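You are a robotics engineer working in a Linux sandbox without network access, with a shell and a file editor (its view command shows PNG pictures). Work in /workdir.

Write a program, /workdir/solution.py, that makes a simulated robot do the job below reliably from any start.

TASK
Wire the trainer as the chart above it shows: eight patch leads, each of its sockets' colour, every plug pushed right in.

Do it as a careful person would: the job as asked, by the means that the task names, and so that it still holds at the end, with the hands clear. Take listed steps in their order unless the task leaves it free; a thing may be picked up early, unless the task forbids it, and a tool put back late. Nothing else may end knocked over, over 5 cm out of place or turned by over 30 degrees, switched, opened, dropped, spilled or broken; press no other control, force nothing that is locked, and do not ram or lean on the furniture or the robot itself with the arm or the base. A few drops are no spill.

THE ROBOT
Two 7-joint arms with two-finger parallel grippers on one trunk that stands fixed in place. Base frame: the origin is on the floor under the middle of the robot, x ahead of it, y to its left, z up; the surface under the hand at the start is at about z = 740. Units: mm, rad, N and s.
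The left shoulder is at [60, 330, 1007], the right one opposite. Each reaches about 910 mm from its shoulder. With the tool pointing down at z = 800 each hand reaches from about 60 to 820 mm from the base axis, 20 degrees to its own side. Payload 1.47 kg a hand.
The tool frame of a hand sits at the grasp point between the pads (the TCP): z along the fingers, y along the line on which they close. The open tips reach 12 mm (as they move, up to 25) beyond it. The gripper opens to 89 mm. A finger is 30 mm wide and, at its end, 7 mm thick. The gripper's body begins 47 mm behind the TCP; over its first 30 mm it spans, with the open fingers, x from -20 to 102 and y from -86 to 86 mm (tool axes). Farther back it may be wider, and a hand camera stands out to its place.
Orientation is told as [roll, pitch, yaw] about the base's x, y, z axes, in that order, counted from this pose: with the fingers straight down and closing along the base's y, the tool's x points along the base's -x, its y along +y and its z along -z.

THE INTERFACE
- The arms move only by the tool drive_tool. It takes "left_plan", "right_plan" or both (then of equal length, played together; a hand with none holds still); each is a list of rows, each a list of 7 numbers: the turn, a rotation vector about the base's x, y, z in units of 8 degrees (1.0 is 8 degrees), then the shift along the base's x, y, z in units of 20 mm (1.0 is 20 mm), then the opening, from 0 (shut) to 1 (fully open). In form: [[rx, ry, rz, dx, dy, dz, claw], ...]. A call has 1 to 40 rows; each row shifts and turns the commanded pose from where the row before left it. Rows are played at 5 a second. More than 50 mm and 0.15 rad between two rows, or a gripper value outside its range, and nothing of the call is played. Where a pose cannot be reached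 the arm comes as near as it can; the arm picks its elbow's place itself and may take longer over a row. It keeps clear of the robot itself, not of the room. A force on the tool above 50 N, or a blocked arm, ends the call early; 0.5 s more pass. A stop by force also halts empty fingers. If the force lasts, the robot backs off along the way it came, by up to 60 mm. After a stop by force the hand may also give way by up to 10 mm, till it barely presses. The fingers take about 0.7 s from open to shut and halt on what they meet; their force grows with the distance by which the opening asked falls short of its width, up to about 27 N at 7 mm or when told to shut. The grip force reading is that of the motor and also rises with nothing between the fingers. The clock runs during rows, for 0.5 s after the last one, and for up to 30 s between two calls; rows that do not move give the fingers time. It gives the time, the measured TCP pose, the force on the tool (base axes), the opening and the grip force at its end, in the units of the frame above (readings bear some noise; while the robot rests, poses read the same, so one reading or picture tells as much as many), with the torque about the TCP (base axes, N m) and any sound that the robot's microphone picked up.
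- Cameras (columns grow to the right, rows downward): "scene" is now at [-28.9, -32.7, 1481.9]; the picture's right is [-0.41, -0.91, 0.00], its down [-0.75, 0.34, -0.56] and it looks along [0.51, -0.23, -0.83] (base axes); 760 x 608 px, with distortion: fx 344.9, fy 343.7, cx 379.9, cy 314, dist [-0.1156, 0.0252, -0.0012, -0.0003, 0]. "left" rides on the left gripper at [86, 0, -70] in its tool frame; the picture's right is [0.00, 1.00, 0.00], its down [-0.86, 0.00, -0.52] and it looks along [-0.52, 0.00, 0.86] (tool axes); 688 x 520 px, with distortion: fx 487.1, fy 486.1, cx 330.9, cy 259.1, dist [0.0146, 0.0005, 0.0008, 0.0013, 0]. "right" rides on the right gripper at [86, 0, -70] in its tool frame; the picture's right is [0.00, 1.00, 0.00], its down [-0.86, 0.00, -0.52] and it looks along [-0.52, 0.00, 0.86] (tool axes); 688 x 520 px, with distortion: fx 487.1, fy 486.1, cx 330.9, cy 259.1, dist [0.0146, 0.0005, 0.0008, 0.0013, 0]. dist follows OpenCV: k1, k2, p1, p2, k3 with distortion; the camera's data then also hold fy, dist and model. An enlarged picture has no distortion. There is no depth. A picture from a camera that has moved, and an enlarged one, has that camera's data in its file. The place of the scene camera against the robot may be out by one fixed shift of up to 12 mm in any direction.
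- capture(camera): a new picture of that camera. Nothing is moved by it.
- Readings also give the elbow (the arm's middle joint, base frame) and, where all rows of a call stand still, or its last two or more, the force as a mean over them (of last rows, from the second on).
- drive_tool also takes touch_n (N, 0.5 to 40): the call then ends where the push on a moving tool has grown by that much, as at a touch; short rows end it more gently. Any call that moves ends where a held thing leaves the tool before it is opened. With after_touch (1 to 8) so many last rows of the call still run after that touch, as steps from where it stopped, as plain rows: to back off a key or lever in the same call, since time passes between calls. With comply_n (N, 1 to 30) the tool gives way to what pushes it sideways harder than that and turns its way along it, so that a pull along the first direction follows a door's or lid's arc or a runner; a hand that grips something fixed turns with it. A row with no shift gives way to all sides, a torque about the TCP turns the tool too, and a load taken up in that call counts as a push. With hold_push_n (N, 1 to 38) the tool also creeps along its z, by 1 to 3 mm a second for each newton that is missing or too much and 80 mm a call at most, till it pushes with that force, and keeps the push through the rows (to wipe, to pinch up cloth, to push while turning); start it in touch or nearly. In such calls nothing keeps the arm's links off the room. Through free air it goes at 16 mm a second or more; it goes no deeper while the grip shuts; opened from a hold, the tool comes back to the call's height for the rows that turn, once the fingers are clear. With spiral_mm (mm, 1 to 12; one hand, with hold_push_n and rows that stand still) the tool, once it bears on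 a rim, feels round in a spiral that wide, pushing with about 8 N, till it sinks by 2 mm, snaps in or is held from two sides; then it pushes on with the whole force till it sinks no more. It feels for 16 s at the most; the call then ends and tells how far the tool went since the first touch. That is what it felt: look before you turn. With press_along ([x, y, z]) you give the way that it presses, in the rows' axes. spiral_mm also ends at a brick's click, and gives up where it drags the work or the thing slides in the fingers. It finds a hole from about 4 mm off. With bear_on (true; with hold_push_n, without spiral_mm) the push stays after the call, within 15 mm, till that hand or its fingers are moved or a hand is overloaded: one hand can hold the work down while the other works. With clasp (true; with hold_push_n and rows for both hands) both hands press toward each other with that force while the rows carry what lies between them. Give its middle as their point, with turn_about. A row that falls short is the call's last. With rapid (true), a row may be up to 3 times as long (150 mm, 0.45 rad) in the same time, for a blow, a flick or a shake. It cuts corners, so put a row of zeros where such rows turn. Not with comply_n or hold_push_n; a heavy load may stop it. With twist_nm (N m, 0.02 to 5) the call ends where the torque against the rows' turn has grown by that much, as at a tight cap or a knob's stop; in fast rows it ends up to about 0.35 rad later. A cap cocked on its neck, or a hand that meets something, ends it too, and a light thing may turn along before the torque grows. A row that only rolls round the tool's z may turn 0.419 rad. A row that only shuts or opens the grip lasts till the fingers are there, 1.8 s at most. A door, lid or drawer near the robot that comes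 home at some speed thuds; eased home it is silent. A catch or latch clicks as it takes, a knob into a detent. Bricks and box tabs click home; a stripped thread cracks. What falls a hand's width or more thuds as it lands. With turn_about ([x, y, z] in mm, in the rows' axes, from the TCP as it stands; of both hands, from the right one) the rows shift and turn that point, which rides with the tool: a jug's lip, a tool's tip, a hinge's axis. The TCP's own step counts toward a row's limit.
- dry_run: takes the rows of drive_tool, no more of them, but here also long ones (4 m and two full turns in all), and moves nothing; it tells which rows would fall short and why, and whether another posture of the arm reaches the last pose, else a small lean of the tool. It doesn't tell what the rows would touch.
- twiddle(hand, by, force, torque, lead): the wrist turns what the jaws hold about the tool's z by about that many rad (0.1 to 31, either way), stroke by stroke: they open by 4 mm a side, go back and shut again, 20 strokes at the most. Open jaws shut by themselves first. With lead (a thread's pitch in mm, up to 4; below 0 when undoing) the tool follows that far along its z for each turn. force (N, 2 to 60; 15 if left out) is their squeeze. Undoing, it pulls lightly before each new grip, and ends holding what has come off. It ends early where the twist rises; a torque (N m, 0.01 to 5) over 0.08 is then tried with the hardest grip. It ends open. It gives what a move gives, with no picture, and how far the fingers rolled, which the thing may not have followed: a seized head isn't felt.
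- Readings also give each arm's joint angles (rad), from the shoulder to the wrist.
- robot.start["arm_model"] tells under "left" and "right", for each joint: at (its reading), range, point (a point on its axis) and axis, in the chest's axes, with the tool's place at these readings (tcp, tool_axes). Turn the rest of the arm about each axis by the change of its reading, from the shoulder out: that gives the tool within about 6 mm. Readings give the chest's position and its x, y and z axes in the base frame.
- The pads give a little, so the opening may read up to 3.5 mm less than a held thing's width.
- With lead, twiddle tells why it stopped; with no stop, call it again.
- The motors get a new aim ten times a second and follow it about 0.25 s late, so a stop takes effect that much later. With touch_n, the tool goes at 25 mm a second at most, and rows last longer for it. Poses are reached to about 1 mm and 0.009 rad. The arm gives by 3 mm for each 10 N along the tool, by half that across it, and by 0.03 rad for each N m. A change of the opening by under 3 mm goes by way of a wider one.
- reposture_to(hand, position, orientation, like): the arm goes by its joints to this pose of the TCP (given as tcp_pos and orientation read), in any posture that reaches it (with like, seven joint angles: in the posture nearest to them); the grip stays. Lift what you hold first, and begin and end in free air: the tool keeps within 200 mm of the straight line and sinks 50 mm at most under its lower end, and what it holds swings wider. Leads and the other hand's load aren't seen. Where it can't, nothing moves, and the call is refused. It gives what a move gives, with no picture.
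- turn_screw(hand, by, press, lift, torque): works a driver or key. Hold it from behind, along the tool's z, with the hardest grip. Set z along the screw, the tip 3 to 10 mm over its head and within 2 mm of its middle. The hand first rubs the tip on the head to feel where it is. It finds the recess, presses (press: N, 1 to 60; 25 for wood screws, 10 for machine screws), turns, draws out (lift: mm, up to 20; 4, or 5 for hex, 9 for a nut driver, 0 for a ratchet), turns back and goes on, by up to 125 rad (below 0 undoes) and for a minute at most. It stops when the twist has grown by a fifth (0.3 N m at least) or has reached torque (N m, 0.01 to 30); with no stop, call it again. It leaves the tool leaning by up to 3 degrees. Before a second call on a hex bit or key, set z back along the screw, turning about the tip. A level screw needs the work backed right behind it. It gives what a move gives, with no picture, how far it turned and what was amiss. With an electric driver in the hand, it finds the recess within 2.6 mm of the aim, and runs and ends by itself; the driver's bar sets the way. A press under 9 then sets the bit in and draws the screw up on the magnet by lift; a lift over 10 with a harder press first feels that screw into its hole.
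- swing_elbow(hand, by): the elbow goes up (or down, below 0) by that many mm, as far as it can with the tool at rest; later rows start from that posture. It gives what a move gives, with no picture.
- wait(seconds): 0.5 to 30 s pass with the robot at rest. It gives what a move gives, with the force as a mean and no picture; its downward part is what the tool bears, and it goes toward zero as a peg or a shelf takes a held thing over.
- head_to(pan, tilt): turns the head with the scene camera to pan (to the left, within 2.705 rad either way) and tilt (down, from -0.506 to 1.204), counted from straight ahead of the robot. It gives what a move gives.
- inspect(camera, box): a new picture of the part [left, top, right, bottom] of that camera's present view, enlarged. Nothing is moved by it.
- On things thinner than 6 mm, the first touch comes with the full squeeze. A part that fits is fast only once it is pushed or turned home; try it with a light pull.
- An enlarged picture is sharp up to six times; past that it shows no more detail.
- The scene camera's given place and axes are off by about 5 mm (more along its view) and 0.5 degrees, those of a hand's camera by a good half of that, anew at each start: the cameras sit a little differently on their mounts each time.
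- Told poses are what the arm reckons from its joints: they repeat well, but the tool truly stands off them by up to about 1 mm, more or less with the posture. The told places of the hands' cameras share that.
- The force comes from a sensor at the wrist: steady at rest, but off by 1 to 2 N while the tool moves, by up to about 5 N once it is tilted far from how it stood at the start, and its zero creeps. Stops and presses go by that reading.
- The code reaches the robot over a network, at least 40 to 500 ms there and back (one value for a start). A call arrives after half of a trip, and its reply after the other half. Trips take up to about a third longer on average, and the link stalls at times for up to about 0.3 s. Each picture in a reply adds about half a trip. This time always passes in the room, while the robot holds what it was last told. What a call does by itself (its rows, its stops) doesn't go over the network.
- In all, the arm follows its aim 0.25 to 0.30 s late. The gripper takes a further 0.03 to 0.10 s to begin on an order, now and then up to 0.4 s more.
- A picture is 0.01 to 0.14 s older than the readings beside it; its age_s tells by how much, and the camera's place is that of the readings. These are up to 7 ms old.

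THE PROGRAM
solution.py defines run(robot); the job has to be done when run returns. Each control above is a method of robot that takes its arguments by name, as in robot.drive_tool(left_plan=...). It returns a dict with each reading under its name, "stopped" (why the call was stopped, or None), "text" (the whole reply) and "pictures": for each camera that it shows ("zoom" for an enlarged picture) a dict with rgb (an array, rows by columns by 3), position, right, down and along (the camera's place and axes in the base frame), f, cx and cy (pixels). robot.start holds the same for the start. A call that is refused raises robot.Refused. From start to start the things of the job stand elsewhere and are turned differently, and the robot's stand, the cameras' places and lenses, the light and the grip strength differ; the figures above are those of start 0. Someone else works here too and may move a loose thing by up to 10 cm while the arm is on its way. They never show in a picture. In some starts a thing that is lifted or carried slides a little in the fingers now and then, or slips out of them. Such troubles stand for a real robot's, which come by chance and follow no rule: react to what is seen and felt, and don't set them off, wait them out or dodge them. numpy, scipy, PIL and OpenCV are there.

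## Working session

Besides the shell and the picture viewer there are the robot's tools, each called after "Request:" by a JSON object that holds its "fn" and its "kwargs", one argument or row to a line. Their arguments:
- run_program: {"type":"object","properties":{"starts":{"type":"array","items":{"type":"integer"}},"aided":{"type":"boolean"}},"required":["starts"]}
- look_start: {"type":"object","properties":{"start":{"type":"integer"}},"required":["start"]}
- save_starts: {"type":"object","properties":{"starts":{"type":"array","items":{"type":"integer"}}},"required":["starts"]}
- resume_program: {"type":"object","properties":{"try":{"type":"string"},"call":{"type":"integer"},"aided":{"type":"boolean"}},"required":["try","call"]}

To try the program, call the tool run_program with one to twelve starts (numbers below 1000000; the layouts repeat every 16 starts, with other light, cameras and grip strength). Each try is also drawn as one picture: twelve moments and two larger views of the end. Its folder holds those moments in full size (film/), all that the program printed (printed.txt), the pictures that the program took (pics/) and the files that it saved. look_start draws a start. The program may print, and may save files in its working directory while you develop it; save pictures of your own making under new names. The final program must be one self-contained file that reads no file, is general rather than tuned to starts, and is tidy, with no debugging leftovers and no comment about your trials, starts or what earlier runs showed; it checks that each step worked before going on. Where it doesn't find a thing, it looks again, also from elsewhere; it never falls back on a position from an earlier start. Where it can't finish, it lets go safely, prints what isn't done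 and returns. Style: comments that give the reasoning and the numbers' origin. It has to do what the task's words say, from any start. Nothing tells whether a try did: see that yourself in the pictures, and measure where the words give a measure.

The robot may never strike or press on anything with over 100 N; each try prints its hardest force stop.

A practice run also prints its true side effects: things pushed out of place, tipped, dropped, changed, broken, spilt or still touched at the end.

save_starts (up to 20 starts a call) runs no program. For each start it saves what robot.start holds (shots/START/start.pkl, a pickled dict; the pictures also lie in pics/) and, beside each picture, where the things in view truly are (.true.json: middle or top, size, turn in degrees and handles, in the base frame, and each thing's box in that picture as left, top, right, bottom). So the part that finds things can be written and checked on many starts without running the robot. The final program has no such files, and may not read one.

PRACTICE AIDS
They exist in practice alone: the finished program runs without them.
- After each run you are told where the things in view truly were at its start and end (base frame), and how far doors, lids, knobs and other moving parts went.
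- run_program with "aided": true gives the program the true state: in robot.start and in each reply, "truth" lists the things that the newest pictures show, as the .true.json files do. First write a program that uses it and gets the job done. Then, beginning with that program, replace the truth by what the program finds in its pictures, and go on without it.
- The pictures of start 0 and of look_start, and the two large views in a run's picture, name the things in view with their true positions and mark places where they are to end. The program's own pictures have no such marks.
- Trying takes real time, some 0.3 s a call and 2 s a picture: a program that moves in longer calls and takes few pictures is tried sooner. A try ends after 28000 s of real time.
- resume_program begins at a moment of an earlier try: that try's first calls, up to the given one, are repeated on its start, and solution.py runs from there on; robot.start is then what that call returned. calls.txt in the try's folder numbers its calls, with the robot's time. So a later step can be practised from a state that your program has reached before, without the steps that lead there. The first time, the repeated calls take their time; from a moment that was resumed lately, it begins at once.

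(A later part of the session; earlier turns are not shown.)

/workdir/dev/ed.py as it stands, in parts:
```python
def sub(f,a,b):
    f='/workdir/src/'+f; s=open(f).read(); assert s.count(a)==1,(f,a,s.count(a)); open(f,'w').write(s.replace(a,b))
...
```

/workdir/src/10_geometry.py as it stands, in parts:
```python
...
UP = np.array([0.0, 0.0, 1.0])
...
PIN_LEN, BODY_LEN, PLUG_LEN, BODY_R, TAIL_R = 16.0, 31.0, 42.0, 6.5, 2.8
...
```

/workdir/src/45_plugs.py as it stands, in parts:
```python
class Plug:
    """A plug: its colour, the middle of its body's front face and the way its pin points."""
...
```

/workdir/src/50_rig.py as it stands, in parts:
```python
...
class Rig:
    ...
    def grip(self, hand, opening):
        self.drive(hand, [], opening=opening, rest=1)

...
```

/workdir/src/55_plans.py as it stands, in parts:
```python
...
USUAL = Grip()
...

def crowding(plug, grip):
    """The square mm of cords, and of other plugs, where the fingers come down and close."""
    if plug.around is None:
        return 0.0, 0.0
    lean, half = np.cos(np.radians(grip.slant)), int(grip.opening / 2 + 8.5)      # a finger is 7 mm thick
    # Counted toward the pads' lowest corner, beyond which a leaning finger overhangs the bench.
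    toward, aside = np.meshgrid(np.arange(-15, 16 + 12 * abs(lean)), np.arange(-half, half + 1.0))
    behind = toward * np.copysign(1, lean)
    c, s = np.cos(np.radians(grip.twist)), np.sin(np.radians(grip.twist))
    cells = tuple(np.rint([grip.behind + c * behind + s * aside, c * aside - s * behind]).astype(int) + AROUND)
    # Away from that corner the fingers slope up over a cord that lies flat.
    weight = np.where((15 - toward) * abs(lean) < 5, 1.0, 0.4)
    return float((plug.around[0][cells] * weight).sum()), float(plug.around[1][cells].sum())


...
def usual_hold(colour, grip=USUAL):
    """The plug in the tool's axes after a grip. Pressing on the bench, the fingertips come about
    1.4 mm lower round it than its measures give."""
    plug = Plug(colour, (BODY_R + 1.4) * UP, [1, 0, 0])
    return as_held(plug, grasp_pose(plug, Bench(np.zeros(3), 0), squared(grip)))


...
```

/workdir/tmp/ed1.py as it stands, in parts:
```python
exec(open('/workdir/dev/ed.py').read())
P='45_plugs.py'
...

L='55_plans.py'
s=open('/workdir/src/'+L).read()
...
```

```bash
cd /workdir && sed -n 400,768p src/60_job.py; cat dev/devlib.py dev/e10.py dev/feas.py dev/lanes.py
```

```text
        for hop in hops:
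            self.go(hand, [way.pose(self.held, clear, *hop)], 60)
            before = self.tip(way)  # DEV
            # A pin that misses stops dead at the face; one that is in slides on with 2 to 3 N.
            rig.drive(hand, [way.pose(self.held, -9, *hop)], 9, touch_n=6.0)
            DEV_log("probe", hop, "from", before, "to", self.tip(way), "F", np.array([-way.out, way.back, way.aside]) @ rig.force(hand))  # DEV
            self.check_hold(hand)
            if self.tip(way)[0] > 5:
                return hop
            clear = 4.5 - self.tip(way)[0]
            self.go(hand, [way.pose(self.held, clear, *hop)], 40)
        return None

    def seat(self, way, hop):
        """Push a plug whose pin has found the socket right in, and let go.

        The last 5 mm take about 10 N and end with a snap. But the arm yields sideways as it pushes,
        which may wedge the pin, and the fingers slide along the plug till their corners meet the
        face, 6 mm on. Then they let go, take a fresh hold further back and push again."""
        rig, hand = self.rig, way.hand
        for push in (20.0, 24.0, 26.0, 28.0, 30.0):
            if rig.drive(hand, [way.pose(self.held, -self.tip(way)[0] - 16, *hop)], 9, touch_n=push):
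                rig.drive(hand, [way.pose(self.held, -self.tip(way)[0], *hop)], 20)
            depth, snapped = self.tip(way)[0], "snap" in rig.sounds
            DEV_log("push", snapped, self.tip(way), "F", np.array([-way.out, way.back, way.aside]) @ rig.force(hand))  # DEV
            on_face = depth > PIN_LEN + 4.3
            if on_face and not snapped and push == 20:
                break       # the pin may be beside the socket, so the plug mustn't be let go
            rig.grip(hand, RELEASE)
            DEV_truth(self, way)  # DEV
            if snapped and (not on_face or push == 30):
                return
            self.go(hand, [way.pose(self.held, -min(depth, PIN_LEN - 1), *hop)], 20)
            rig.grip(hand, 0)
            self.check_hold(hand)
        raise Setback("the %s plug didn't snap into socket %d" % (self.held.colour, way.socket))

    def insert(self, way):
        """From the standoff: put the held plug right in and let go."""
        rig, hand = self.rig, way.hand
        # The socket takes a pin from a little under 2 mm off.
        for hops in ([(1.8, 0), (-1.8, 0), (0, 1.8), (0, -1.8)], [(1.6, 1.6), (-1.6, -1.6), (1.6, -1.6), (-1.6, 1.6)],
                     [(3.5, 0), (-3.5, 0), (0, 3.5), (0, -3.5)]):
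            self.line_up(way)
            rig.sounds = ""
            hop = self.probe(way, [(0, 0)] + hops)
            if hop:
                break
        else:
            raise Setback("the pin didn't go into socket %d" % way.socket)
        self.seat(way, hop)
        self.set_plugged(self.plugged | {way.socket})
        seen, clear = way.way_out(rig.aim[hand])
        self.go(hand, [seen], 90)
        rig.look(hand)  # DEV
        self.go(hand, [clear], 130, opening=OPEN)

    def unplug(self, way, plan):
        rig, hand = self.rig, way.hand
        self.begin(hand)
        self.held = usual_hold(self.colours[way.socket])
        way.hole = self.near.get(hand, self.bench).point(SOCKETS[way.socket])
        seated = way.pose(self.held, -PIN_LEN)
        rig.grip(hand, RELEASE + 3)
        if not rig.travel(hand, plan.first, plan.costs):
            raise Setback("no way to socket %d" % way.socket)
        self.go(hand, way.way_out(seated)[:1], 100)
        self.go(hand, [seated], 25, touch_n=6.0)
        rig.grip(hand, 0)
        self.set_plugged(self.plugged - {way.socket})
        self.check_hold(hand)
        self.go(hand, [way.pose(self.held, 12)], 20)
        self.check_hold(hand)

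    def check_sockets(self):
        """Look down on the trainer, and strike off the sockets that have lost their plug.
        A cord may pass for a plug in one picture, but a plug doesn't pass for bare face."""
        self.rig.sounds, lost = "", set()
        for hand in self.at_work():
            self.begin(hand)
            view = self.rig.look_at(hand, self.bench.point([-20, 30 * SIDE[hand], FACE_Z]), 380, (15, 5, 25))
            if view:
                plugs = {s: seated_plug(self.bench, s) for s in self.plugged}
                DEV_log("sockets", " ".join("%d:%.2f" % (s, coloured(view, p, COLOURS)) for s, p in plugs.items()))  # DEV
                lost = {s for s, p in plugs.items() if view.shows(p.at(25), 10) and coloured(view, p, COLOURS) < 0.45}
                break
        self.set_plugged(self.plugged - lost)

    # ---- a lead's first end ----

    def plan_laying(self, lead, plan, lift, way, seconds, litter):
        """Carry on a plan that ends with the lead hanging from the hand: lay its free plug where it
        can be taken to the second socket, and go into the first. Returns the best Laying, or None."""
        bench, best = self.bench, None
        x = bench.local(plan.pose[0])[0]
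        # The hanging plug is lower than the trainer and its cords, so it goes round the corner.
        round_corner = [shifted(plan.pose, bench.way([-150 - x, 0, 0]))] if x > -110 else []
        plan = self.rig.extend(plan, round_corner)
        for cost, free in self.lanes(lead, way.socket, litter):
            if best and cost > best.cost - 0.5 or plan.cost == np.inf:
                break
            cost += min(12, *(self.plan_carrying(free, second, way.socket).cost + (second.hand != way.hand) for second in seconds)) / 3
            # The hand is headed halfway between the wall and the middle if it can be: from there
            # it swivels to the socket without putting a curl in the cord.
            for heading in HEADINGS:
                pin = bench.way(turn(UP, -SIDE[way.hand] * heading)[:, 0])
                lay = laying_poses(bench, free, pin) + [hanging_pose(bench, way.ready(free), pin, READY)]
                whole = self.rig.link(self.rig.extend(plan, lay), way.plan, free.at(PLUG_LEN))
                if whole.cost < 9 and (best is None or cost + whole.cost / 2 < best.cost):
                    best = Laying(cost + whole.cost / 2, whole, lift, round_corner + lay[:1], lay[1:], free)
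                if whole.cost < 2:
                    break
        return best

    def plan_lead(self, lead, plug, way, seconds):
        """The Laying for a lead that is taken by this lying plug, or None."""
        bench = self.bench
        # Lifted from straight above, the other plug leaves the bench without a swing. Where the
        # reach is too short for that, the hand keeps nearer to the robot.
        mate = (self.litter.joined(bench, plug)[1] + [plug])[0]
        for inward in (0, 70, 140):
            below = mate.face - bench.way([inward, 0, 0])
            lift = [shifted(grasp_pose(plug, bench), 50 * UP)] + [
                hanging_pose(bench, below, plug.pin, HANG + h) for h in (-80, 30)]
            plan = self.plan_taking(way.hand, plug, lambda grasp: lift)
            if plan.cost < 6:
                return self.plan_laying(lead, plan, lift, way, seconds, self.litter.without(bench, plug))
        return None

    def lay_and_insert(self, lead, laying, way):
        """With a plug in the hand: lift its lead, lay the other plug down and put this one in."""
        hand, lead.free = way.hand, laying.free
        self.begun = [other for other in self.begun if other is not lead] + [lead]
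        self.go(hand, laying.lift, 140, gently=True)
        self.go(hand, laying.over, 150, gently=True)
        self.go(hand, laying.lay, 110)
        self.litter.add(self.bench, laying.free)
        self.rig.swivel(way.plan, laying.free.at(PLUG_LEN))
        self.insert(way)

    def loose_plugs(self, hand, lead):
        """The plugs of a lead's colour that belong to no plugged lead, in one part of the bench after another."""
        side = SIDE[hand]
        spots = [(-40, 290 * side), (60, 330 * side), (-150, 330 * side), (-130, 0), (-60, 520 * side), (-110, -230 * side)]
        if lead.free:       # a lead was on its way to the socket
            spots.insert(0, (-140, (SOCKETS[lead.lower, 1] + self.bench.local(lead.free.face)[1]) / 2))
        for spot in spots:
            self.begin(hand)
            found = self.survey(hand, spot)[1]
            for other in self.waiting(lead.colour):
                if not any(other.free.matches(p) for p in self.litter.plugs):
                    self.find_free_plug(other)
            found = [p for p in found if p.colour == lead.colour and p.outline > 0.62 and not self.owned(p)]
            if found:
                yield found

    def first_end(self, lead):
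        way = self.ways_in(lead.lower, HANDS[int(SOCKETS[lead.lower, 1] < 0)])[0]
        seconds = self.ways_in(lead.upper, way.hand)

        def trouble(plug):
            # A lead whose plugs are both free lies on top. Those near the sockets go first,
            # as that clears the strip where free plugs are laid.
            x, y = self.bench.local(plug.face)[:2]
            return (min(plug.crowding, 100) / 10 + 6 * (1 - plug.outline) + 4 * self.failures(plug)
                    + sum(min(p.crowding, 60) / 25 for p in self.litter.joined(self.bench, plug)[1][:1])
                    + abs(y) / 200 + max(0, x + 100) / 100)

        for found in self.loose_plugs(way.hand, lead):
            best = (np.inf, None, None)
            for plug in sorted(found, key=trouble):
                if plug.crowding <= CROWDED and self.failures(plug) < 2 and trouble(plug) < best[0] - 1:
                    laying = self.plan_lead(lead, plug, way, seconds)
                    if laying and trouble(plug) + laying.cost / 2 < best[0]:
                        best = (trouble(plug) + laying.cost / 2, plug, laying)
            _, plug, laying = best
            if laying:
                DEV_log("lay", self.bench.local(plug.face), round(laying.cost, 1), self.bench.local(laying.free.face), laying.free.pin, "heading", laying.lay[0][1] @ usual_hold(None).pin)  # DEV
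                self.take(plug, laying.plan, 1.5 * CROWDED)
                self.litter = self.litter.without(self.bench, plug)
                self.lay_and_insert(lead, laying, way)
                # Before anything else is laid beside it, it is noted where the free plug came to lie.
                if self.next_lead() is not lead:
                    self.find_free_plug(lead)
                return
            if self.bring_out(sorted(found, key=trouble), lambda place: self.plan_lead(lead, place, way, seconds)):
                raise Setback("a lead had to be moved first")
        raise Setback("no %s lead could be taken" % lead.colour)

    def bring_out(self, plugs, usable):
        """None of these plugs can be taken as it lies: move one, or the lead that lies on it."""
        def moved(plug, least):
            return self.failures(plug) < 3 and any(self.move_plug(
                hand, plug, self.places(hand, plug, least), lambda place: plug not in plugs or usable(place))
                for hand in self.at_work())

        if any(plug.crowding <= CROWDED and moved(plug, 80) for plug in plugs):
            return True
        near = self.litter.index(self.bench, np.array([
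            p.at(np.arange(10, 40, 3))[:, None] + np.arange(-20, 21, 3)[:, None] * np.cross(UP, p.pin) for p in plugs]))
        for other in sorted(self.litter.plugs, key=lambda p: p.crowding):
            if other.crowding <= CROWDED and other not in plugs and not self.owned(other) \
                    and self.litter.joined(self.bench, other)[0][near].any() and moved(other, 170):
                return True
        return any(plug.crowding > CROWDED and moved(plug, 80) for plug in plugs)

    # ---- a lead's second end ----

    def find_free_plug(self, lead):
        """Note where the free plug of a lead with one plug in lies. False if it isn't found.

        Other plugs of its colour may lie near it. It is one that wasn't known as a loose lead's, to
        which the colour runs on from the socket, and near where it should be. Waiting leads of the
        same colour claim their own plugs by the same signs."""
        bench, loose = self.bench, [p for p in self.litter.plugs if not self.owned(p)]

        def doubts(owner, view, found):
            seated = seated_plug(bench, self.anchor(owner), lead.colour)
            return [min(150, np.linalg.norm(p.face - owner.free.face)) + 100 * (1 - p.outline)
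                    + [0, 70, 1000][any(p.matches(q) for q in loose) + (not tied)]
                    + 1000 * (np.linalg.norm(p.at(PLUG_LEN) - seated.at(PLUG_LEN)) > CORD_LEN + 10)
                    for p, tied in zip(found, tied_to(view, seated, found))]

        socket = SOCKETS[self.anchor(lead)]
        middle = (socket + PLUG_LEN * FACE_N + 2 * bench.local(lead.free.face))[:2] / 3
        # A doubtful plug is accepted only when three pictures have shown no better one.
        for spot, distance, tilts, limit in ((middle, 350, (10, 25), 150), (middle, 440, (30, 15), 150),
                                             ((-110, socket[1]), 470, (10, 25), 1000)):
            view, found = self.survey(self.at_work()[0], spot, distance, tilts=tilts)
            found = [p for p in found if p.colour == lead.colour and p.outline > 0.5]
            if found:
                owners = [o for o in self.waiting(lead.colour) if o is lead or view.shows(o.free.at(15), 20)]
                table = np.array([doubts(owner, view, found) for owner in owners])
                DEV_log("free plug doubts", [o.lower for o in owners], table.round().tolist())  # DEV
                claims = {owners[i]: found[j] for i, j in zip(*linear_sum_assignment(table))
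                          if table[i, j] < (limit if owners[i] is lead else 150)}
                for owner, plug in claims.items():
                    DEV_log("free plug", owner.lower, bench.local(plug.face), plug.pin, "expected", bench.local(owner.free.face), owner.free.pin)  # DEV
                    owner.free = plug
                if lead in claims:
                    return True
        return False

    def tail(self, socket):
        return seated_plug(self.bench, socket).at(PLUG_LEN)

    def carrying_poses(self, plug, way):
        return [shifted(grasp_pose(plug, self.bench), 40 * UP), hanging_pose(self.bench, way.ready(plug), plug.pin, READY)]

    def plan_carrying(self, plug, way, anchor):
        """A plan for taking the free plug of the lead in socket `anchor` to another socket."""
        plan = self.plan_taking(way.hand, plug, lambda grasp: self.carrying_poses(plug, way))
        return self.rig.link(plan, way.plan, self.tail(anchor))

    def lay_again(self, lead, seconds):
        """The free plug can't be taken: pull the other one out, lift the lead and lay it anew."""
        rig, bench, held, anchor = self.rig, self.bench, usual_hold(lead.colour), self.anchor(lead)
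        litter = self.litter.without(bench, lead.free, 0)
        for way, heading in itertools.product(self.ways_in(anchor, HANDS[int(SOCKETS[anchor, 1] < 0)]), HEADINGS):
            standoff, seated, seen, clear = way.in_and_out(held)
            level, top = (hanging_pose(bench, way.ready(lead.free), bench.way(turn(UP, -SIDE[way.hand] * heading)[:, 0]), height)
                          for height in (READY, HANG + 30))
            laying = self.plan_laying(lead, rig.plan(way.hand, [level, top]), [top], way, seconds, litter)
            if laying:
                plan = rig.link(rig.plan(way.hand, [clear, seen, seated, standoff, way.entry()], keep=30), laying.plan, level[0])
                if plan.cost < 9:
                    DEV_log("lay again", round(laying.cost, 1), self.bench.local(laying.free.face), laying.free.pin)  # DEV
                    self.unplug(way, plan)
                    self.litter = litter
                    self.go(way.hand, [standoff, way.entry()], 100)
                    rig.swivel(laying.plan, level[0])
                    self.lay_and_insert(lead, laying, way)
                    return

    def second_end(self, lead):
        anchor = self.anchor(lead)
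        plug = self.find_free_plug(lead) and lead.free
        ways = self.ways_in(lead.upper + lead.lower - anchor, self.at_work()[0])
        if plug:
            # Its own cord may pass under it, and does no harm there.
            for way in ways if plug.crowding < 2.5 * CROWDED and self.failures(plug) < 2 else ():
                plan = self.plan_carrying(plug, way, anchor)
                if plan.cost < 9:
                    self.take(plug, plan, 2.5 * CROWDED)
                    self.litter = self.litter.without(self.bench, plug, 0)
                    self.go(way.hand, self.carrying_poses(plug, way), 140)
                    self.rig.swivel(way.plan, self.tail(anchor))
                    self.insert(way)
                    return
            lanes = self.lanes(lead, anchor, self.litter.without(self.bench, plug, 0))
            for way, hand in itertools.product(ways, self.at_work()) if self.failures(plug) < 4 else ():
                place = self.move_plug(hand, plug, lanes, lambda p: self.plan_carrying(p, way, anchor).cost < 6)
                if place:
                    self.litter, lead.free = self.litter.without(self.bench, plug, 0), place
                    raise Setback("the free plug had to be moved first")
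        self.lay_again(lead, ways)
        raise Setback("the free %s plug couldn't be taken as it lay" % lead.colour)

    # ---- the whole job ----

    def next_lead(self):
        """Each hand fills its half of the lower row from the middle outward, so that it always comes
        in over empty sockets. A lead is finished as soon as its loop will cover no empty socket,
        the one that lies on top first."""
        todo = [lead for lead in self.leads if not {lead.upper, lead.lower} <= self.plugged and lead.setbacks < PATIENCE]
        waiting = [lead for lead in self.waiting() if lead in todo]
        fresh = sorted((lead for lead in todo if lead not in waiting),
                       key=lambda lead: (SOCKETS[lead.lower, 1] > 0, abs(SOCKETS[lead.lower, 1])))
        ready = [lead for lead in reversed(waiting) if not any(lead.covers(other.lower) for other in fresh)]
        return (ready + fresh + [None])[0]

    def get_clear(self, lead):
        """After a setback: put down what is held, and take the fingers out of the leads."""
        rig = self.rig
        for hand in set(HANDS) - rig.parked:
            if self.holding(hand):
                self.attempt(self.set_aside, hand, lead, tidy=False)
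            if rig.claw[hand] == 0:
                rig.grip(hand, RELEASE)
            pose = rig.pose(hand)
            if self.bench and self.bench.gap(pose[0]) < 70:
                back = shifted(pose, -55 * pose[1][:, 2] + 10 * UP)
                rig.drive(hand, [back], 60)
                rig.drive(hand, [shifted(back, 50 * UP)], 80)

    def attempt(self, step, *args, tidy=True):
        """Do a step. False after a setback."""
        try:
            step(*args)
            return True
        except Setback as setback:
            DEV_log("SETBACK", setback)  # DEV
            self.trouble = setback
            if tidy:
                self.attempt(self.get_clear, *(args or [None]), tidy=False)
            return False

    def look_round(self):
        """The right hand works first, and may lay a plug on the left: see what lies there."""
        self.begin("left")
        self.survey("left", (-80, 230))

    def wire(self):
        while self.next_lead():
            lead = self.next_lead()
            DEV_log("=== lead", lead.upper, lead.lower, self.anchor(lead))  # DEV
            lead.setbacks += not self.attempt(self.first_end if self.anchor(lead) is None else self.second_end, lead)
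            DEV_shot(self)  # DEV
            # A plug that is pulled out pops.
            if "pop" in self.rig.sounds or not self.next_lead():
                self.attempt(self.check_sockets)

    def run(self):
        if all(any(self.attempt(step) for _ in range(3)) for step in (self.find_bench, self.learn_chart)):
            self.attempt(self.look_round)
            self.wire()
        for hand in HANDS if self.bench else ():
            any(self.attempt(self.park, hand, tidy=False) for _ in range(2))
        DEV_shot(self)  # DEV
        empty = sorted(set(range(16)) - self.plugged)
        if empty:
            print("Not done: no plug in " + ", ".join("%s socket %d" % (("upper", "lower")[s // 8], s % 8 + 1) for s in empty)
                  + " (counted from the left). Last trouble: %s." % self.trouble)
        else:
            print("All eight leads are in.")


def run(robot):
    Job(robot).run()
import time, pickle
np.set_printoptions(precision=2, suppress=True, linewidth=170)
DEV = {"t": time.time(), "t0": time.time(), "n": 0, "verbose": True}
def DEV_log(*a):
    with open(DEV.get("file", "log.txt"), "a") as f: print(f"[{DEV['n']} {DEV.get('clock', 0):.0f}s {time.time()-DEV['t0']:.0f}r]", *a, file=f)
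def DEV_call(rig, name, args, reply):
    DEV["n"] += 1; DEV["name"]=name; t = time.time(); c = rig.now.get("clock", 0)
    if reply.get("pictures"):
        keep = {k: v for k, v in rig.now.items() if k not in ("pictures", "arm_model", "text")}
        keep["pictures"] = {k: {**p, "rgb": cv2.imencode(".jpg", p["rgb"][..., ::-1], [1, 97, cv2.IMWRITE_JPEG_SAMPLING_FACTOR, cv2.IMWRITE_JPEG_SAMPLING_FACTOR_444])[1]} for k, p in reply["pictures"].items()}
        keep["mounts"] = {h: (m.eye, m.axes) for h, m in getattr(rig, "mounts", {}).items()}
        b = getattr(rig, "bench", None); keep["bench"] = b and (b.origin, b.yaw)
        pickle.dump(keep, open(f"c{DEV['n']:04d}.pkl", "wb"))
    if DEV["verbose"] or reply.get("stopped"):
        h = args.get("hand") or ("left" if "left_plan" in args else "right" if "right_plan" in args else None)
        if h: DEV_log("   ", name, h, f"{c-DEV.get('clock',0):.1f}s {t-DEV['t']:.1f}r", rig.pose(h)[0], "F", rig.force(h), "w", rig.width(h), "q", rig.joints(h), (reply.get("stopped") or "").replace("the force on the tool changed by as much as was asked; the commanded pose now lies on the row's line, as far along as the tool got","TOUCH")[:300],
            [l for l in reply.get("text","").splitlines() if not l.startswith(("left_","right_","chest","head ","clock","truth","stopped"))] or "")
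    DEV["t"] = t; DEV["clock"] = c
def DEV_err(rig,hand):
    p,a=rig.pose(hand); q,b=rig.aim[hand]
    with open("err.txt","a") as f: print(DEV['n'],DEV['name'],*(p-q).round(2),round(np.degrees(angle_between(a,b)),2),round(float(np.linalg.norm(rig.force(hand))),1),int(bool(rig.now.get("stopped"))),file=f)
def DEV_shot(job):
    rig=job.rig
    if "box" not in DEV:
        v=View(rig.picture("scene")); uv=v.project(job.bench.point([[x,y,z] for x,z in ((-260,0),(70,180)) for y in (-330,330)]))
        DEV["box"]=[*np.maximum(uv.min(0),0),*np.minimum(uv.max(0),v.size)]
    rig.zoom(DEV["box"]); DEV_log("shot")
def DEV_truth(job,way):
    if "truth" not in job.rig.robot.start or not DEV.get("truth"): return
    r=job.rig.robot.capture(camera=way.hand); hole=job.bench.point(SOCKETS[way.socket])
    t=[x for x in r.get("truth",[]) if x["name"].endswith("plug") and np.linalg.norm(np.array(x["centre"])-hole)<30]
    DEV_log("truth",way.socket,[(x["centre"],x.get("foot_top_z"),x.get("tilt")) for x in t])
DEV["truth"]=True
exec(open('/workdir/dev/off.py').read())
B=pickle.load(open('/workdir/tmp/benches.pkl','rb')); P=pickle.load(open('/workdir/tmp/plugs.pkl','rb'))
PAIRS=[(0,9),(1,8),(2,11),(3,13),(4,10),(5,14),(6,15),(7,12)]
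def fake(s):
    st=start(s); job=Job.__new__(Job); rig=job.rig=Rig.__new__(Rig)
    rig.now=dict(st); rig.arms={h:Arm(st,h) for h in HANDS}; rig.parked=set(); rig.cords=np.zeros((0,4)); rig.bench=Bench([*B[s][0][:2],740],B[s][1]); rig.aim={}
    job.litter=Litter(); job.plugged=set(); job.colours=cols; job.failed=[]; job.begun=[]; job.leads=[Lead(u,l,cols[l]) for u,l in PAIRS]
    plugs=[Plug(*p) for side in P[s] for p in side]
    job.litter.plugs=plugs
    for p in plugs:
        m=min((q for q in plugs if q is not p and q.colour==p.colour),key=lambda q:abs(np.linalg.norm(q.face-p.face)-38)+50*(1-q.pin@p.pin))
        pts=np.vstack([p.at(np.arange(-10,150,1.0)),np.linspace(p.at(150),m.at(150),40)])
        for o in (-2,0,2): job.litter.maps[p.colour][job.litter.index(job.bench,pts+[o,0,0])]=True
    return job
exec(open('/workdir/dev/feas.py').read())
DEV['file']='/dev/null'
ims=[]
C={'red':(0,0,255),'green':(0,160,0),'yellow':(0,200,220),'blue':(255,0,0)}
for s in map(int,sys.argv[2:]):
    job=fake(s); b=job.bench; out=[]; t=time.time()
    P2=lambda p:(int(450-b.local(p)[1]),int(200-b.local(p)[0]))
    im=np.full((460,900,3),255,np.uint8); cv2.rectangle(im,(450-184,80),(450+184,268),(128,128,128),1); cv2.line(im,(0,455),(900,455),(0,0,0))
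    for c,m in job.litter.maps.items():
        for q in job.litter.cells[m]: cv2.circle(im,P2(b.point(q)),1,C[c])
    for p in job.litter.plugs: cv2.line(im,P2(p.at(5)),P2(p.at(28)),C[p.colour],12)
    drawn={}
    while job.next_lead():
        lead=job.next_lead(); upper,lower=lead.upper,lead.lower
        if job.anchor(lead) is not None:
            ways=job.ways_in(upper,HANDS[lower>11]); c=[job.plan_carrying(lead.free,w,lower).cost for w in ways]
            out.append(f"T{upper}:"+"/".join("%.1f"%x for x in c))
            if min(c)>=9:
                job.take=job.go=job.put_down=lambda *a,**k:None; job.rig.aim={h:(np.zeros(3),np.eye(3)) for h in HANDS}
                lanes=job.lanes(lead,lower,job.litter.without(b,lead.free,0)); r=None
                for way,hand in itertools.product(ways,HANDS):
                    r=job.move_plug(hand,lead.free,lanes,lambda p: job.plan_carrying(p,way,lower).cost<6)
                    if r: break
                out[-1]+=f"[MOVE {np.round(b.local(lead.free.face)[:2])}->{r and np.round(b.local(r.face)[:2])}]"
            job.litter.maps[lead.colour][drawn[lower]]=False; job.litter.plugs=[p for p in job.litter.plugs if p is not lead.free]; job.set_plugged(job.plugged|{upper}); continue
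        hand=HANDS[lower>11]
        way=job.ways_in(lower,hand)[0]; second=job.ways_in(upper,way.hand)
        c=sorted([p for p in job.litter.plugs if p.colour==cols[lower] and not job.owned(p) and (job.bench.local(p.face)[1]>0)==(hand=="left")],key=lambda p:abs(job.bench.local(p.face)[1])/200+max(0,job.bench.local(p.face)[0]+100)/100)
        r=None
        for p in c[:2]:
            r=job.plan_lead(lead,p,way,second)
            if r: break
        if c: job.litter=job.litter.without(job.bench,p); cv2.putText(im,str(lower),P2(p.at(-25)),0,0.45,(0,0,0),1)
        lead.free=r.free if r else job.lanes(lead,lower,job.litter)[0][1]
        hd=r and round(np.degrees(np.arctan2(*(r.lay[0][1]@usual_hold(None).pin)[1::-1])))
        out.append(f"B{lower-8}:"+(f"{r.cost:.1f}/{r.plan.cost:.1f}h{hd}" if r else "NONE"))
        f=lead.free; root=b.point([-110,SOCKETS[lower,1],0])
        drawn[lower]=job.litter.index(b,np.vstack([f.at(np.arange(-10,45,1.)),np.linspace(f.at(45),root,200)])); job.litter.maps[lead.colour][drawn[lower]]=True
        cv2.line(im,P2(f.at(0)),P2(f.at(42)),(255,0,255),3); cv2.line(im,P2(f.at(42)),P2(root),(255,0,255),1); cv2.putText(im,f"{lower}",P2(f.at(0)),0,0.45,(255,0,255),1)
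        job.begun.append(lead); job.litter.plugs.append(f); job.set_plugged(job.plugged|{lower})
    print(s," ".join(out),f"{time.time()-t:.0f}s",flush=True)
    cv2.putText(im,str(s),(60,130),0,1,(0,0,0),2); ims.append(im[100:,50:850])
cv2.imwrite('/workdir/tmp/'+sys.argv[1],np.vstack([np.hstack(ims[i:i+2]) for i in range(0,len(ims),2)]))
```

View /workdir/start0/pics/000_scene.png

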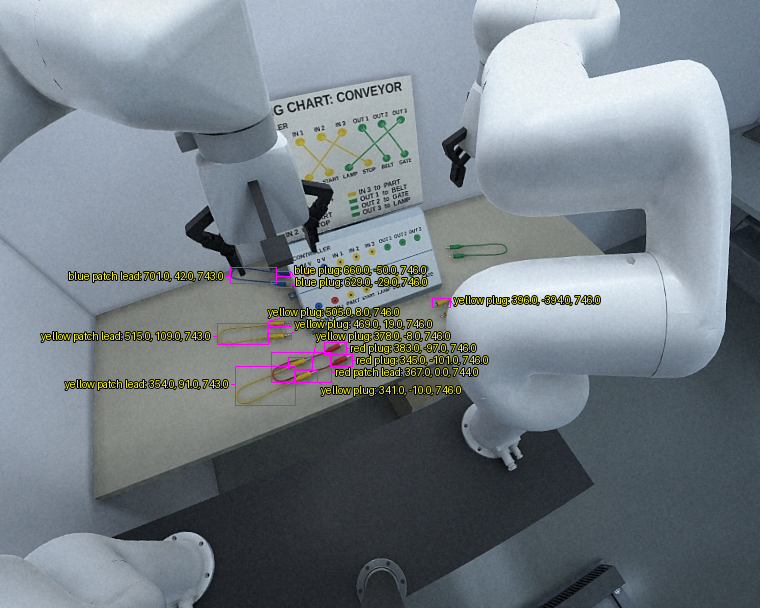

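```bash
cd /workdir && cat src/40_trainer.py | head -30; cat dev/off.py dev/pv.py dev/s2.sh; ls; ls tries 2>/dev/null | tail -3; ls dev
```

```text
def round_blobs(view):
    """Pixel centres of the filled round patches of any lead colour."""
    found = []
    for chance in view.colours().values():
        for outline in cv2.findContours((chance > 0.5).astype(np.uint8), cv2.RETR_EXTERNAL, cv2.CHAIN_APPROX_NONE)[0]:
            if len(outline) >= 10:
                centre, (a, b), _ = cv2.fitEllipse(outline)
                if a * b > 8 and min(a, b) > 0.5 * max(a, b) \
                        and abs(cv2.contourArea(outline) / (np.pi * a * b / 4) - 1) < 0.12:
                    found.append(centre)
    return np.array(found).reshape(-1, 2)


def find_trainer(view, bench_z):
    """The bench frame from the grid of sockets in a wide picture, or None."""
    blobs = round_blobs(view)
    if len(blobs) < 12:
        return None
    # Every blob is tried as every socket, at each turn of the trainer.
    best = (0, None, None)
    for yaw in np.radians(np.arange(-45, 46, 3)):
        grid = Bench(np.zeros(3), yaw).point(SOCKETS)
        origins = np.vstack([view.on_plane(blobs, (bench_z + g[2]) * UP) - g for g in grid])
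        gaps = np.linalg.norm(view.project(origins[:, None] + grid)[:, :, None] - blobs, axis=3).min(2)
        gaps *= np.linalg.norm(origins - view.eye, axis=1)[:, None] / view.K[0, 0]
        score = np.clip(15 - gaps, 0, None).sum(1)
        if score.max() > best[0]:
            best = (score.max(), origins[score.argmax()], yaw)
    if best[1] is None:
        return None
import glob,sys,os
for _f in sorted(glob.glob('/workdir/src/*.py')): exec(compile(open(_f).read(),_f,'exec'))
exec(open('/workdir/dev/devlib.py').read())
def load(run,n,st="*"):
    s=pickle.load(open(glob.glob(f'/workdir/runs/{run:03d}_start{st}/c{n:04d}.pkl')[0],'rb')); (cam,p),=s['pictures'].items(); p['rgb']=cv2.imdecode(p['rgb'],1)[...,::-1].copy(); v=View(p); pose=None
    if cam in HANDS:
        pose=(np.array(s[cam+'_tcp_pos']),Rotation.from_euler('xyz',s[cam+'_orientation']).as_matrix()@TOOL_DOWN)
        if cam in s['mounts']: m=Mount(p,pose); m.eye,m.axes=s['mounts'][cam]; v=m.view(p,pose,s[cam+'_grip_width'])
    return v,pose,(Bench(*s['bench']) if s['bench'] else None),s
def start(s): return pickle.load(open(f'/workdir/shots/{s}/start.pkl','rb'))
DEV['file']='/dev/stdout'

cols=[{'r':'red','b':'blue','y':'yellow','g':'green'}[k] for k in 'rbyyygggbryygygg']
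def draw(v,plugs,mask=None,k=1):
    im=v.rgb[...,::-1].copy()
    if mask is not None: im[mask>0]=im[mask>0]//2
    im=cv2.resize(im,None,fx=k,fy=k,interpolation=cv2.INTER_CUBIC)
    P=lambda p:((v.project(p)+0.5)*k-0.5)
    for p in plugs:
        cv2.polylines(im,[(cv2.convexHull(P(p.rims()).astype(np.float32))*16).astype(np.int32)],True,(255,0,255),1,cv2.LINE_AA,4)
        a,b=P(p.at(np.array([0,-16.]))).astype(int); cv2.line(im,tuple(a),tuple(b),(255,255,0),1); cv2.putText(im,'%.2f'%p.outline,tuple(b),0,0.4,(0,0,0),1)
    return im
# pv.py cols width run:start:call ... -> tmp/a.png
exec(open('/workdir/dev/off.py').read())
c,w=int(sys.argv[1]),int(sys.argv[2]); ims=[]
for a in sys.argv[3:]:
    r,s,n=map(int,a.split(':'))
    fs=sorted(glob.glob(f'/workdir/runs/{r:03d}_start{s}/c*.pkl')); ns=[int(f[-8:-4]) for f in fs]; n=max(k for k in ns if k<=n)
    v,pose,b,st=load(r,n,s); im=v.rgb[...,::-1].copy()
    if pose is not None: im=im[::-1,::-1].copy()
    h=int(w*520/688); k=min(w/im.shape[1],h/im.shape[0]); im=cv2.resize(im,None,fx=k,fy=k,interpolation=cv2.INTER_AREA)
    o=np.zeros((h,w,3),np.uint8); o[:im.shape[0],:im.shape[1]]=im[:h,:w]; cv2.putText(o,f'{r}:{s}:{n}',(4,14),0,0.5,(0,0,255),1); ims.append(o)
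while len(ims)%c: ims.append(ims[0]*0)
cv2.imwrite('/workdir/tmp/a.png',np.vstack([np.hstack(ims[i:i+c]) for i in range(0,len(ims),c)]))
#!/bin/bash
# compact summary: s2.sh run start
grep -E "===|SETBACK|\] lay |move plug|force on the tool (went|rose|was|is)|blocked" /workdir/runs/$(printf %03d $1)_start$2/log.txt | grep -v TOUCH | sed -E -e 's/^\[([0-9]+) [0-9]+s [0-9]+r\]/\1/' -e 's/=== lead ([0-9]+) ([0-9]+) None/==B\2/' -e 's/=== lead ([0-9]+) ([0-9]+) ([0-9]+)/==T\1(\3)/' -e 's/([0-9])\.[0-9]+/\1/g' -e 's/  */ /g' -e 's/SETBACK/!!/' -e 's/ heading.*//' | cut -c1-${3:-130} | awk '{ if ($2 ~ /^==/) printf "\n%s", $0; else printf " | %s", $0 } END {print ""}'
build.sh
dev
pics
runs
shots
solution.py
src
src_v1
src_v2
src_v3
start0
tmp
base0.py
devlib.py
e1.py
e10.py
e2.py
e3.py
e4.py
e5.py
e6.py
e7.py
e8.py
e9.py
ed.py
feas.py
feas2.py
feas3.py
ins.py
kin0.py
lanes.py
lg.sh
mt.py
off.py
push.py
pv.py
s2.sh
sum.sh
undef.py
```

```bash
cd /workdir && ls runs/015_start5 | grep -v '^c0\|^c1' ; dev/s2.sh 15 5 110 | cut -c1-260; python dev/pv.py 3 520 15:5:150 15:5:230 15:5:330 15:5:420 15:5:520 15:5:9999
```

```text
calls.txt
err.txt
film
film.png
log.txt
pics
printed.txt
solution.py

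12 ==B12 | 15 lay [-126 -174 6 ] 2 [-210. -133. 6] [-0. -1. 0.]
43 ==B13 | 45 lay [ -47 -264 6 ] 5 [-210. 49. 6] [0. 1. 0.] | 60 !! the yellow plug sits badly in the fingers
65 ==B13 | 69 lay [-213 65 6 ] 5 [-210. 79. 6] [0. 1. 0.]
97 ==B14 | 99 lay [-162 -223 6 ] 1 [-190. -277. 6] [-0. -1. 0.]
122 ==T5(14)
145 ==B15 | 147 move plug green [ 107 -256 6 ] to [ -70. -250. 6] [-0 0 0. ] {'slant': 90, 'twist': -15} 2 | 160 !! a lead had to be moved first
161 ==B15 | 163 lay [ -71 -251 6 ] 3 [-190. -319. 6] [-0. -1. 0.] | 176 !! the green plug sits badly in the fingers
182 ==B15 | 184 lay [-120 -155 6 ] 1 [-170. -349. 6] [-0. -1. 0.]
207 ==T6(15)
230 ==T7(12)
252 ==B11 | 255 lay [-184 270 6 ] 11 [-220 -89 6 ] [-0 -0 0. ]
284 ==B10 | 286 lay [-91 230 6 ] 4 [-160 263 6 ] [-0 0 0. ]
310 ==T4(10)
334 ==T3(13)
356 ==B9 | 358 lay [-138 144 6 ] 1 [-210. 247. 6] [0. 1. 0.]
385 ==T2(11)
412 ==B8 | 422 lay [127 228 6 ] 2 [-170. 349. 6] [0. 1. 0.] | 439 !! the blue plug sits badly in the fingers
445 ==B8 | 447 lay [-162 168 6 ] 1 [-180 347 6 ] [-0 0 0. ]
485 ==T1(8) | 491 move plug blue [-173. 200 6 ] to [-180 347 6 ] [-0 0 0. ] {'slant': 105, 'twist': 0} 3 | 504 !! the free plug had to be moved first
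505 ==T1(8) | 508 move plug blue [-125 260 6 ] to [-170. 349. 6] [0. 1. 0.] {'slant': 105, 'twist': 0} 5e-05 | 519 !! the free plug had to be moved first
520 ==T1(8)
542 ==T0(9)
566 ==T4(10) | 572 lay again 1 [-210. 205. 6] [0. 1. 0.] | 576 !! the left hand was stopped: stopped in row 11 (left hand): the force on the tool changed by as much as w
579 ==T4(10) | 585 lay again 1 [-210. 205. 6] [0. 1. 0.] | 590 !! the left hand was stopped: stopped in row 11 (left hand): the force on the tool changed by as much as w
593 ==T4(10) | 601 lay again 1 [-210. 205. 6] [0. 1. 0.] | 607 !! the left hand was stopped: stopped in row 11 (left hand): the force on the tool changed by as much as w
610 ==T4(10) | 618 lay again 1 [-210. 205. 6] [0. 1. 0.] | 625 !! the left hand was stopped: stopped in row 11 (left hand): the force on the tool changed by as much as w
628 ==T4(10) | 635 lay again 1 [-210. 205. 6] [0. 1. 0.] | 641 !! the left hand was stopped: stopped in row 11 (left hand): the force on the tool changed by as much as w
644 ==T4(10) | 651 lay again 1 [-210. -79. 6] [-0. -1. 0.] | 657 !! the left hand was stopped: stopped in row 11 (left hand): the force on the tool changed by as much as w
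660 ==T4(10) | 668 lay again 1 [-190. 235. 6] [0. 1. 0.] | 673 !! the left hand was stopped: stopped in row 11 (left hand): the force on the tool changed by as much as w
676 ==T4(10) | 683 lay again 1 [-210. 205. 6] [0. 1. 0.] | 688 !! the left hand was stopped: stopped in row 11 (left hand): the force on the tool changed by as much as w
691 ==T4(10) | 698 lay again 1 [-210. 205. 6] [0. 1. 0.] | 704 !! the left hand was stopped: stopped in row 11 (left hand): the force on the tool changed by as much as w
707 ==T4(10) | 715 lay again 1 [-210. 205. 6] [0. 1. 0.] | 721 !! the left hand was stopped: stopped in row 11 (left hand): the force on the tool changed by as much as w
```

View /workdir/tmp/a.png

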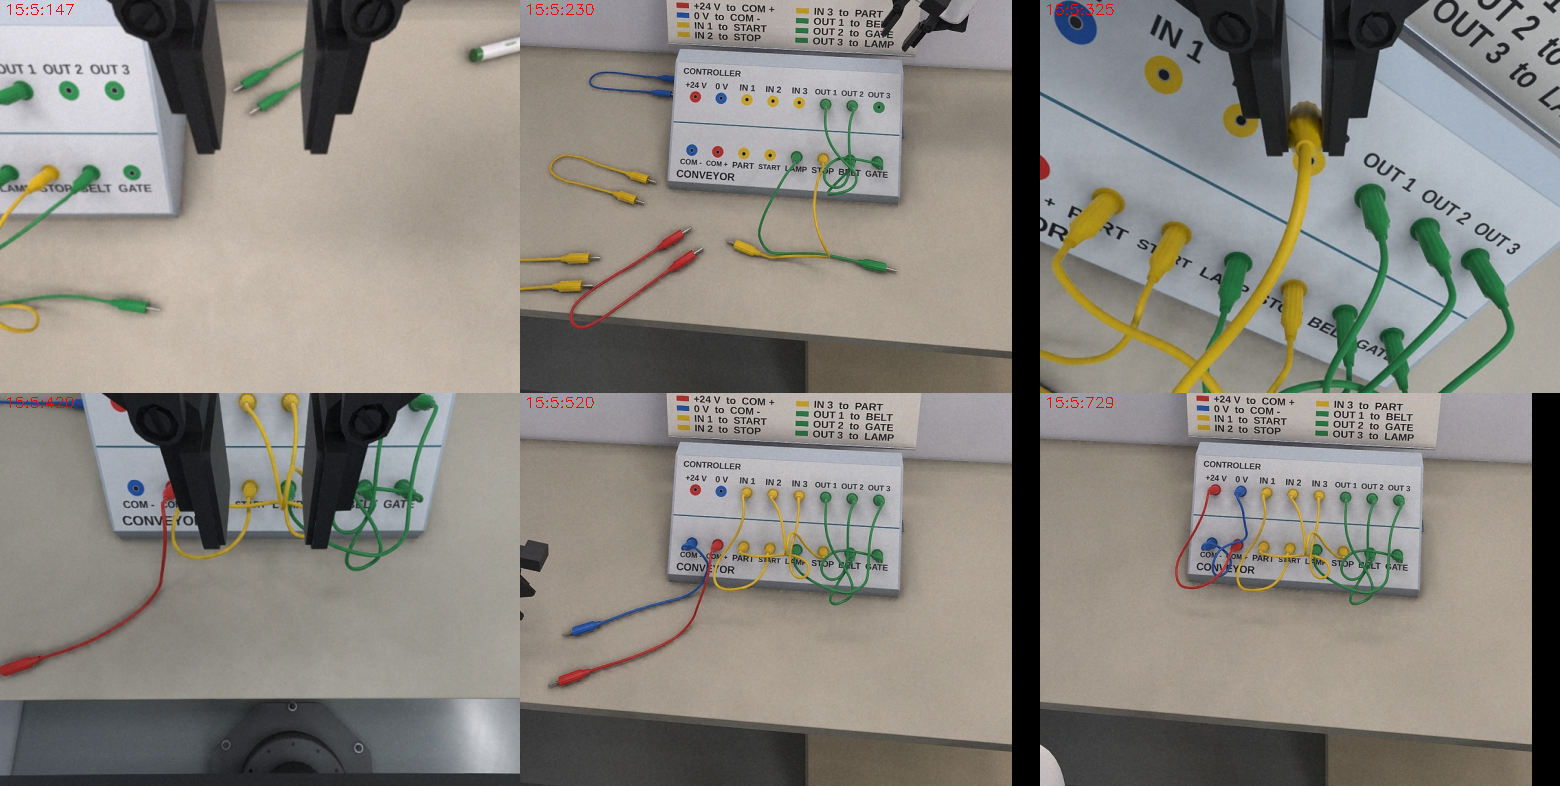

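```bash
cd /workdir && cat dev/ed.py && cat > tmp/ed2.py <<'EOF'
exec(open('/workdir/dev/ed.py').read())
P='55_plans.py'
sub(P,'''    """The plug in the tool's axes after a grip. Pressing on the bench, the fingertips come about
    1.4 mm lower round it than its measures give."""
    plug = Plug(colour, (BODY_R + 1.4) * UP, [1, 0, 0])''','''    """The plug in the tool's axes after a grip. The hand's camera shows it 1.4 mm nearer to the
    fingertips than its measures alone would put it."""
    plug = Plug(colour, (BODY_R - 1.4) * UP, [1, 0, 0])''')
sub(P,'''def crowding(plug, grip):''','''def bite(grip):
    """The length of a plug's body that the pads get between them. Leaning, they reach down to its
    middle only near their lowest corner."""
    lean = np.cos(np.radians(grip.slant))
    toward = np.array([max(-15, 15 - BODY_R / max(abs(lean), 0.01)), 15])
    ends = grip.behind + toward * np.copysign(1, lean) * np.cos(np.radians(grip.twist))
    return np.ptp(np.clip(ends, 0, BODY_LEN + 3))


def crowding(plug, grip=USUAL):''')
EOF
python tmp/ed2.py; cp src/60_job.py tmp/60_old.py; grep -n "probe" runs/015_start*/log.txt | grep -v "(0, 0) from.*to \[ *[789]" | cut -c1-200 | head -40
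```

```text
def sub(f,a,b):
    f='/workdir/src/'+f; s=open(f).read(); assert s.count(a)==1,(f,a,s.count(a)); open(f,'w').write(s.replace(a,b))
J='60_job.py'
runs/015_start12/log.txt:564:[376 677s 1076r] probe (0, 0) from [-9.15  0.41 -0.19] to [ 0.99 -0.19 -0.18] F [-0.5   0.92 -0.63]
runs/015_start12/log.txt:568:[379 682s 1085r] probe (1.8, 0) from [-3.97  0.9  -0.03] to [3.04 2.78 0.29] F [-1.06  0.31 -1.17]
runs/015_start12/log.txt:572:[382 685s 1090r] probe (-1.8, 0) from [-0.66 -0.52  0.24] to [-0.02 -2.69  0.17] F [ 1.41  0.91 -0.56]
runs/015_start14/log.txt:156:[115 232s 365r] probe (0, 0) from [-8.71 -0.14 -0.39] to [ 6.32 -0.14 -0.31] F [ 1.41 -0.95 -0.62]
runs/015_start14/log.txt:1223:[853 1485s 2261r] probe (0, 0) from [-13.35   3.5   -0.83] to [ 4.83  6.85 -1.95] F [-1.06  3.69  0.35]
runs/015_start14/log.txt:1295:[902 1567s 2413r] probe (0, 0) from [-8.64  4.5  -0.71] to [-3.74  6.23 -1.41] F [0.21 2.66 0.06]
runs/015_start14/log.txt:1299:[905 1571s 2425r] probe (1.8, 0) from [-9.38  6.4  -1.89] to [ 2.47  7.72 -2.58] F [-1.55  2.73 -0.47]
runs/015_start14/log.txt:1333:[929 1612s 2526r] probe (0, 0) from [-9.5   3.88 -1.81] to [-0.68  6.69 -2.86] F [-0.63  3.51  0.34]
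runs/015_start14/log.txt:1368:[953 1650s 2604r] probe (0, 0) from [-9.52  4.75 -1.26] to [ 3.63  7.27 -2.36] F [-1.06  2.97  0.81]
runs/015_start2/log.txt:355:[246 480s 796r] probe (0, 0) from [-8.68  0.41 -0.29] to [ 6.08 -0.57 -0.26] F [-4.46 -0.45 -0.28]
runs/015_start2/log.txt:462:[321 631s 1007r] probe (0, 0) from [-9.17 -0.08  0.56] to [ 5.16 -1.75 -0.19] F [-1.27 -0.61 -0.04]
runs/015_start2/log.txt:593:[411 783s 1280r] probe (0, 0) from [-9.38 -0.46  0.1 ] to [-7.26  0.76  0.04] F [-2.26  0.54  0.84]
runs/015_start2/log.txt:597:[414 787s 1286r] probe (1.8, 0) from [-11.6    1.65  -0.2 ] to [-7.22  2.13  0.3 ] F [-1.84 -0.26  0.64]
runs/015_start2/log.txt:601:[417 791s 1291r] probe (-1.8, 0) from [-11.59  -1.44   0.49] to [-7.56 -2.18  0.26] F [-1.77 -0.15  0.69]
runs/015_start2/log.txt:605:[420 795s 1298r] probe (0, 1.8) from [-11.3    1.09   1.72] to [-5.82  0.51  2.62] F [-0.43  0.09  0.66]
runs/015_start2/log.txt:609:[423 798s 1304r] probe (0, -1.8) from [-10.11   0.2   -1.52] to [-7.56  0.32 -1.6 ] F [-1.27  0.26  0.66]
runs/015_start2/log.txt:617:[428 804s 1316r] probe (0, 0) from [-9.32  0.17  0.64] to [-6.89  0.68  0.57] F [-0.71  0.38  0.59]
runs/015_start2/log.txt:621:[431 809s 1326r] probe (1.6, 1.6) from [-11.6    2.02   2.28] to [1.27 2.07 1.32] F [-0.14 -0.23 -0.09]
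runs/015_start2/log.txt:625:[434 812s 1334r] probe (-1.6, -1.6) from [-3.02  0.32 -1.49] to [-3.   -0.35 -2.21] F [0.14 2.23 0.58]
runs/015_start2/log.txt:990:[683 1333s 2157r] probe (0, 0) from [-9.28  0.29  0.65] to [1.22 0.44 1.74] F [0.42 0.66 0.76]
runs/015_start2/log.txt:994:[686 1337s 2164r] probe (1.8, 0) from [-3.43  1.35  0.66] to [2.76 2.07 0.76] F [ 1.69 -0.41  1.46]
runs/015_start2/log.txt:998:[689 1341s 2169r] probe (-1.8, 0) from [-1.67 -0.29  0.22] to [ 1.19 -0.61  0.2 ] F [0.28 0.86 0.28]
runs/015_start2/log.txt:1002:[692 1344s 2174r] probe (0, 1.8) from [-1.59 -0.63  0.43] to [1.28 0.17 1.03] F [0.35 0.5  0.39]
runs/015_start2/log.txt:1006:[695 1348s 2180r] probe (0, -1.8) from [-3.54 -0.09 -0.3 ] to [ 1.07  0.6  -0.58] F [0.35 0.06 1.27]
runs/015_start3/log.txt:40:[33 66s 124r] probe (0, 0) from [-9.47 -0.44  0.52] to [ 6.94 -1.32 -0.62] F [-2.9  -1.21 -1.73]
runs/015_start7/log.txt:404:[271 512s 744r] probe (0, 0) from [-9.08 -0.07  0.42] to [6.55 0.03 0.59] F [-0.92 -0.89  0.97]
runs/015_start7/log.txt:806:[535 1009s 1457r] probe (0, 0) from [-8.65  0.45 -1.04] to [ 5.12 -0.27 -0.23] F [-1.91  0.16 -0.91]
```

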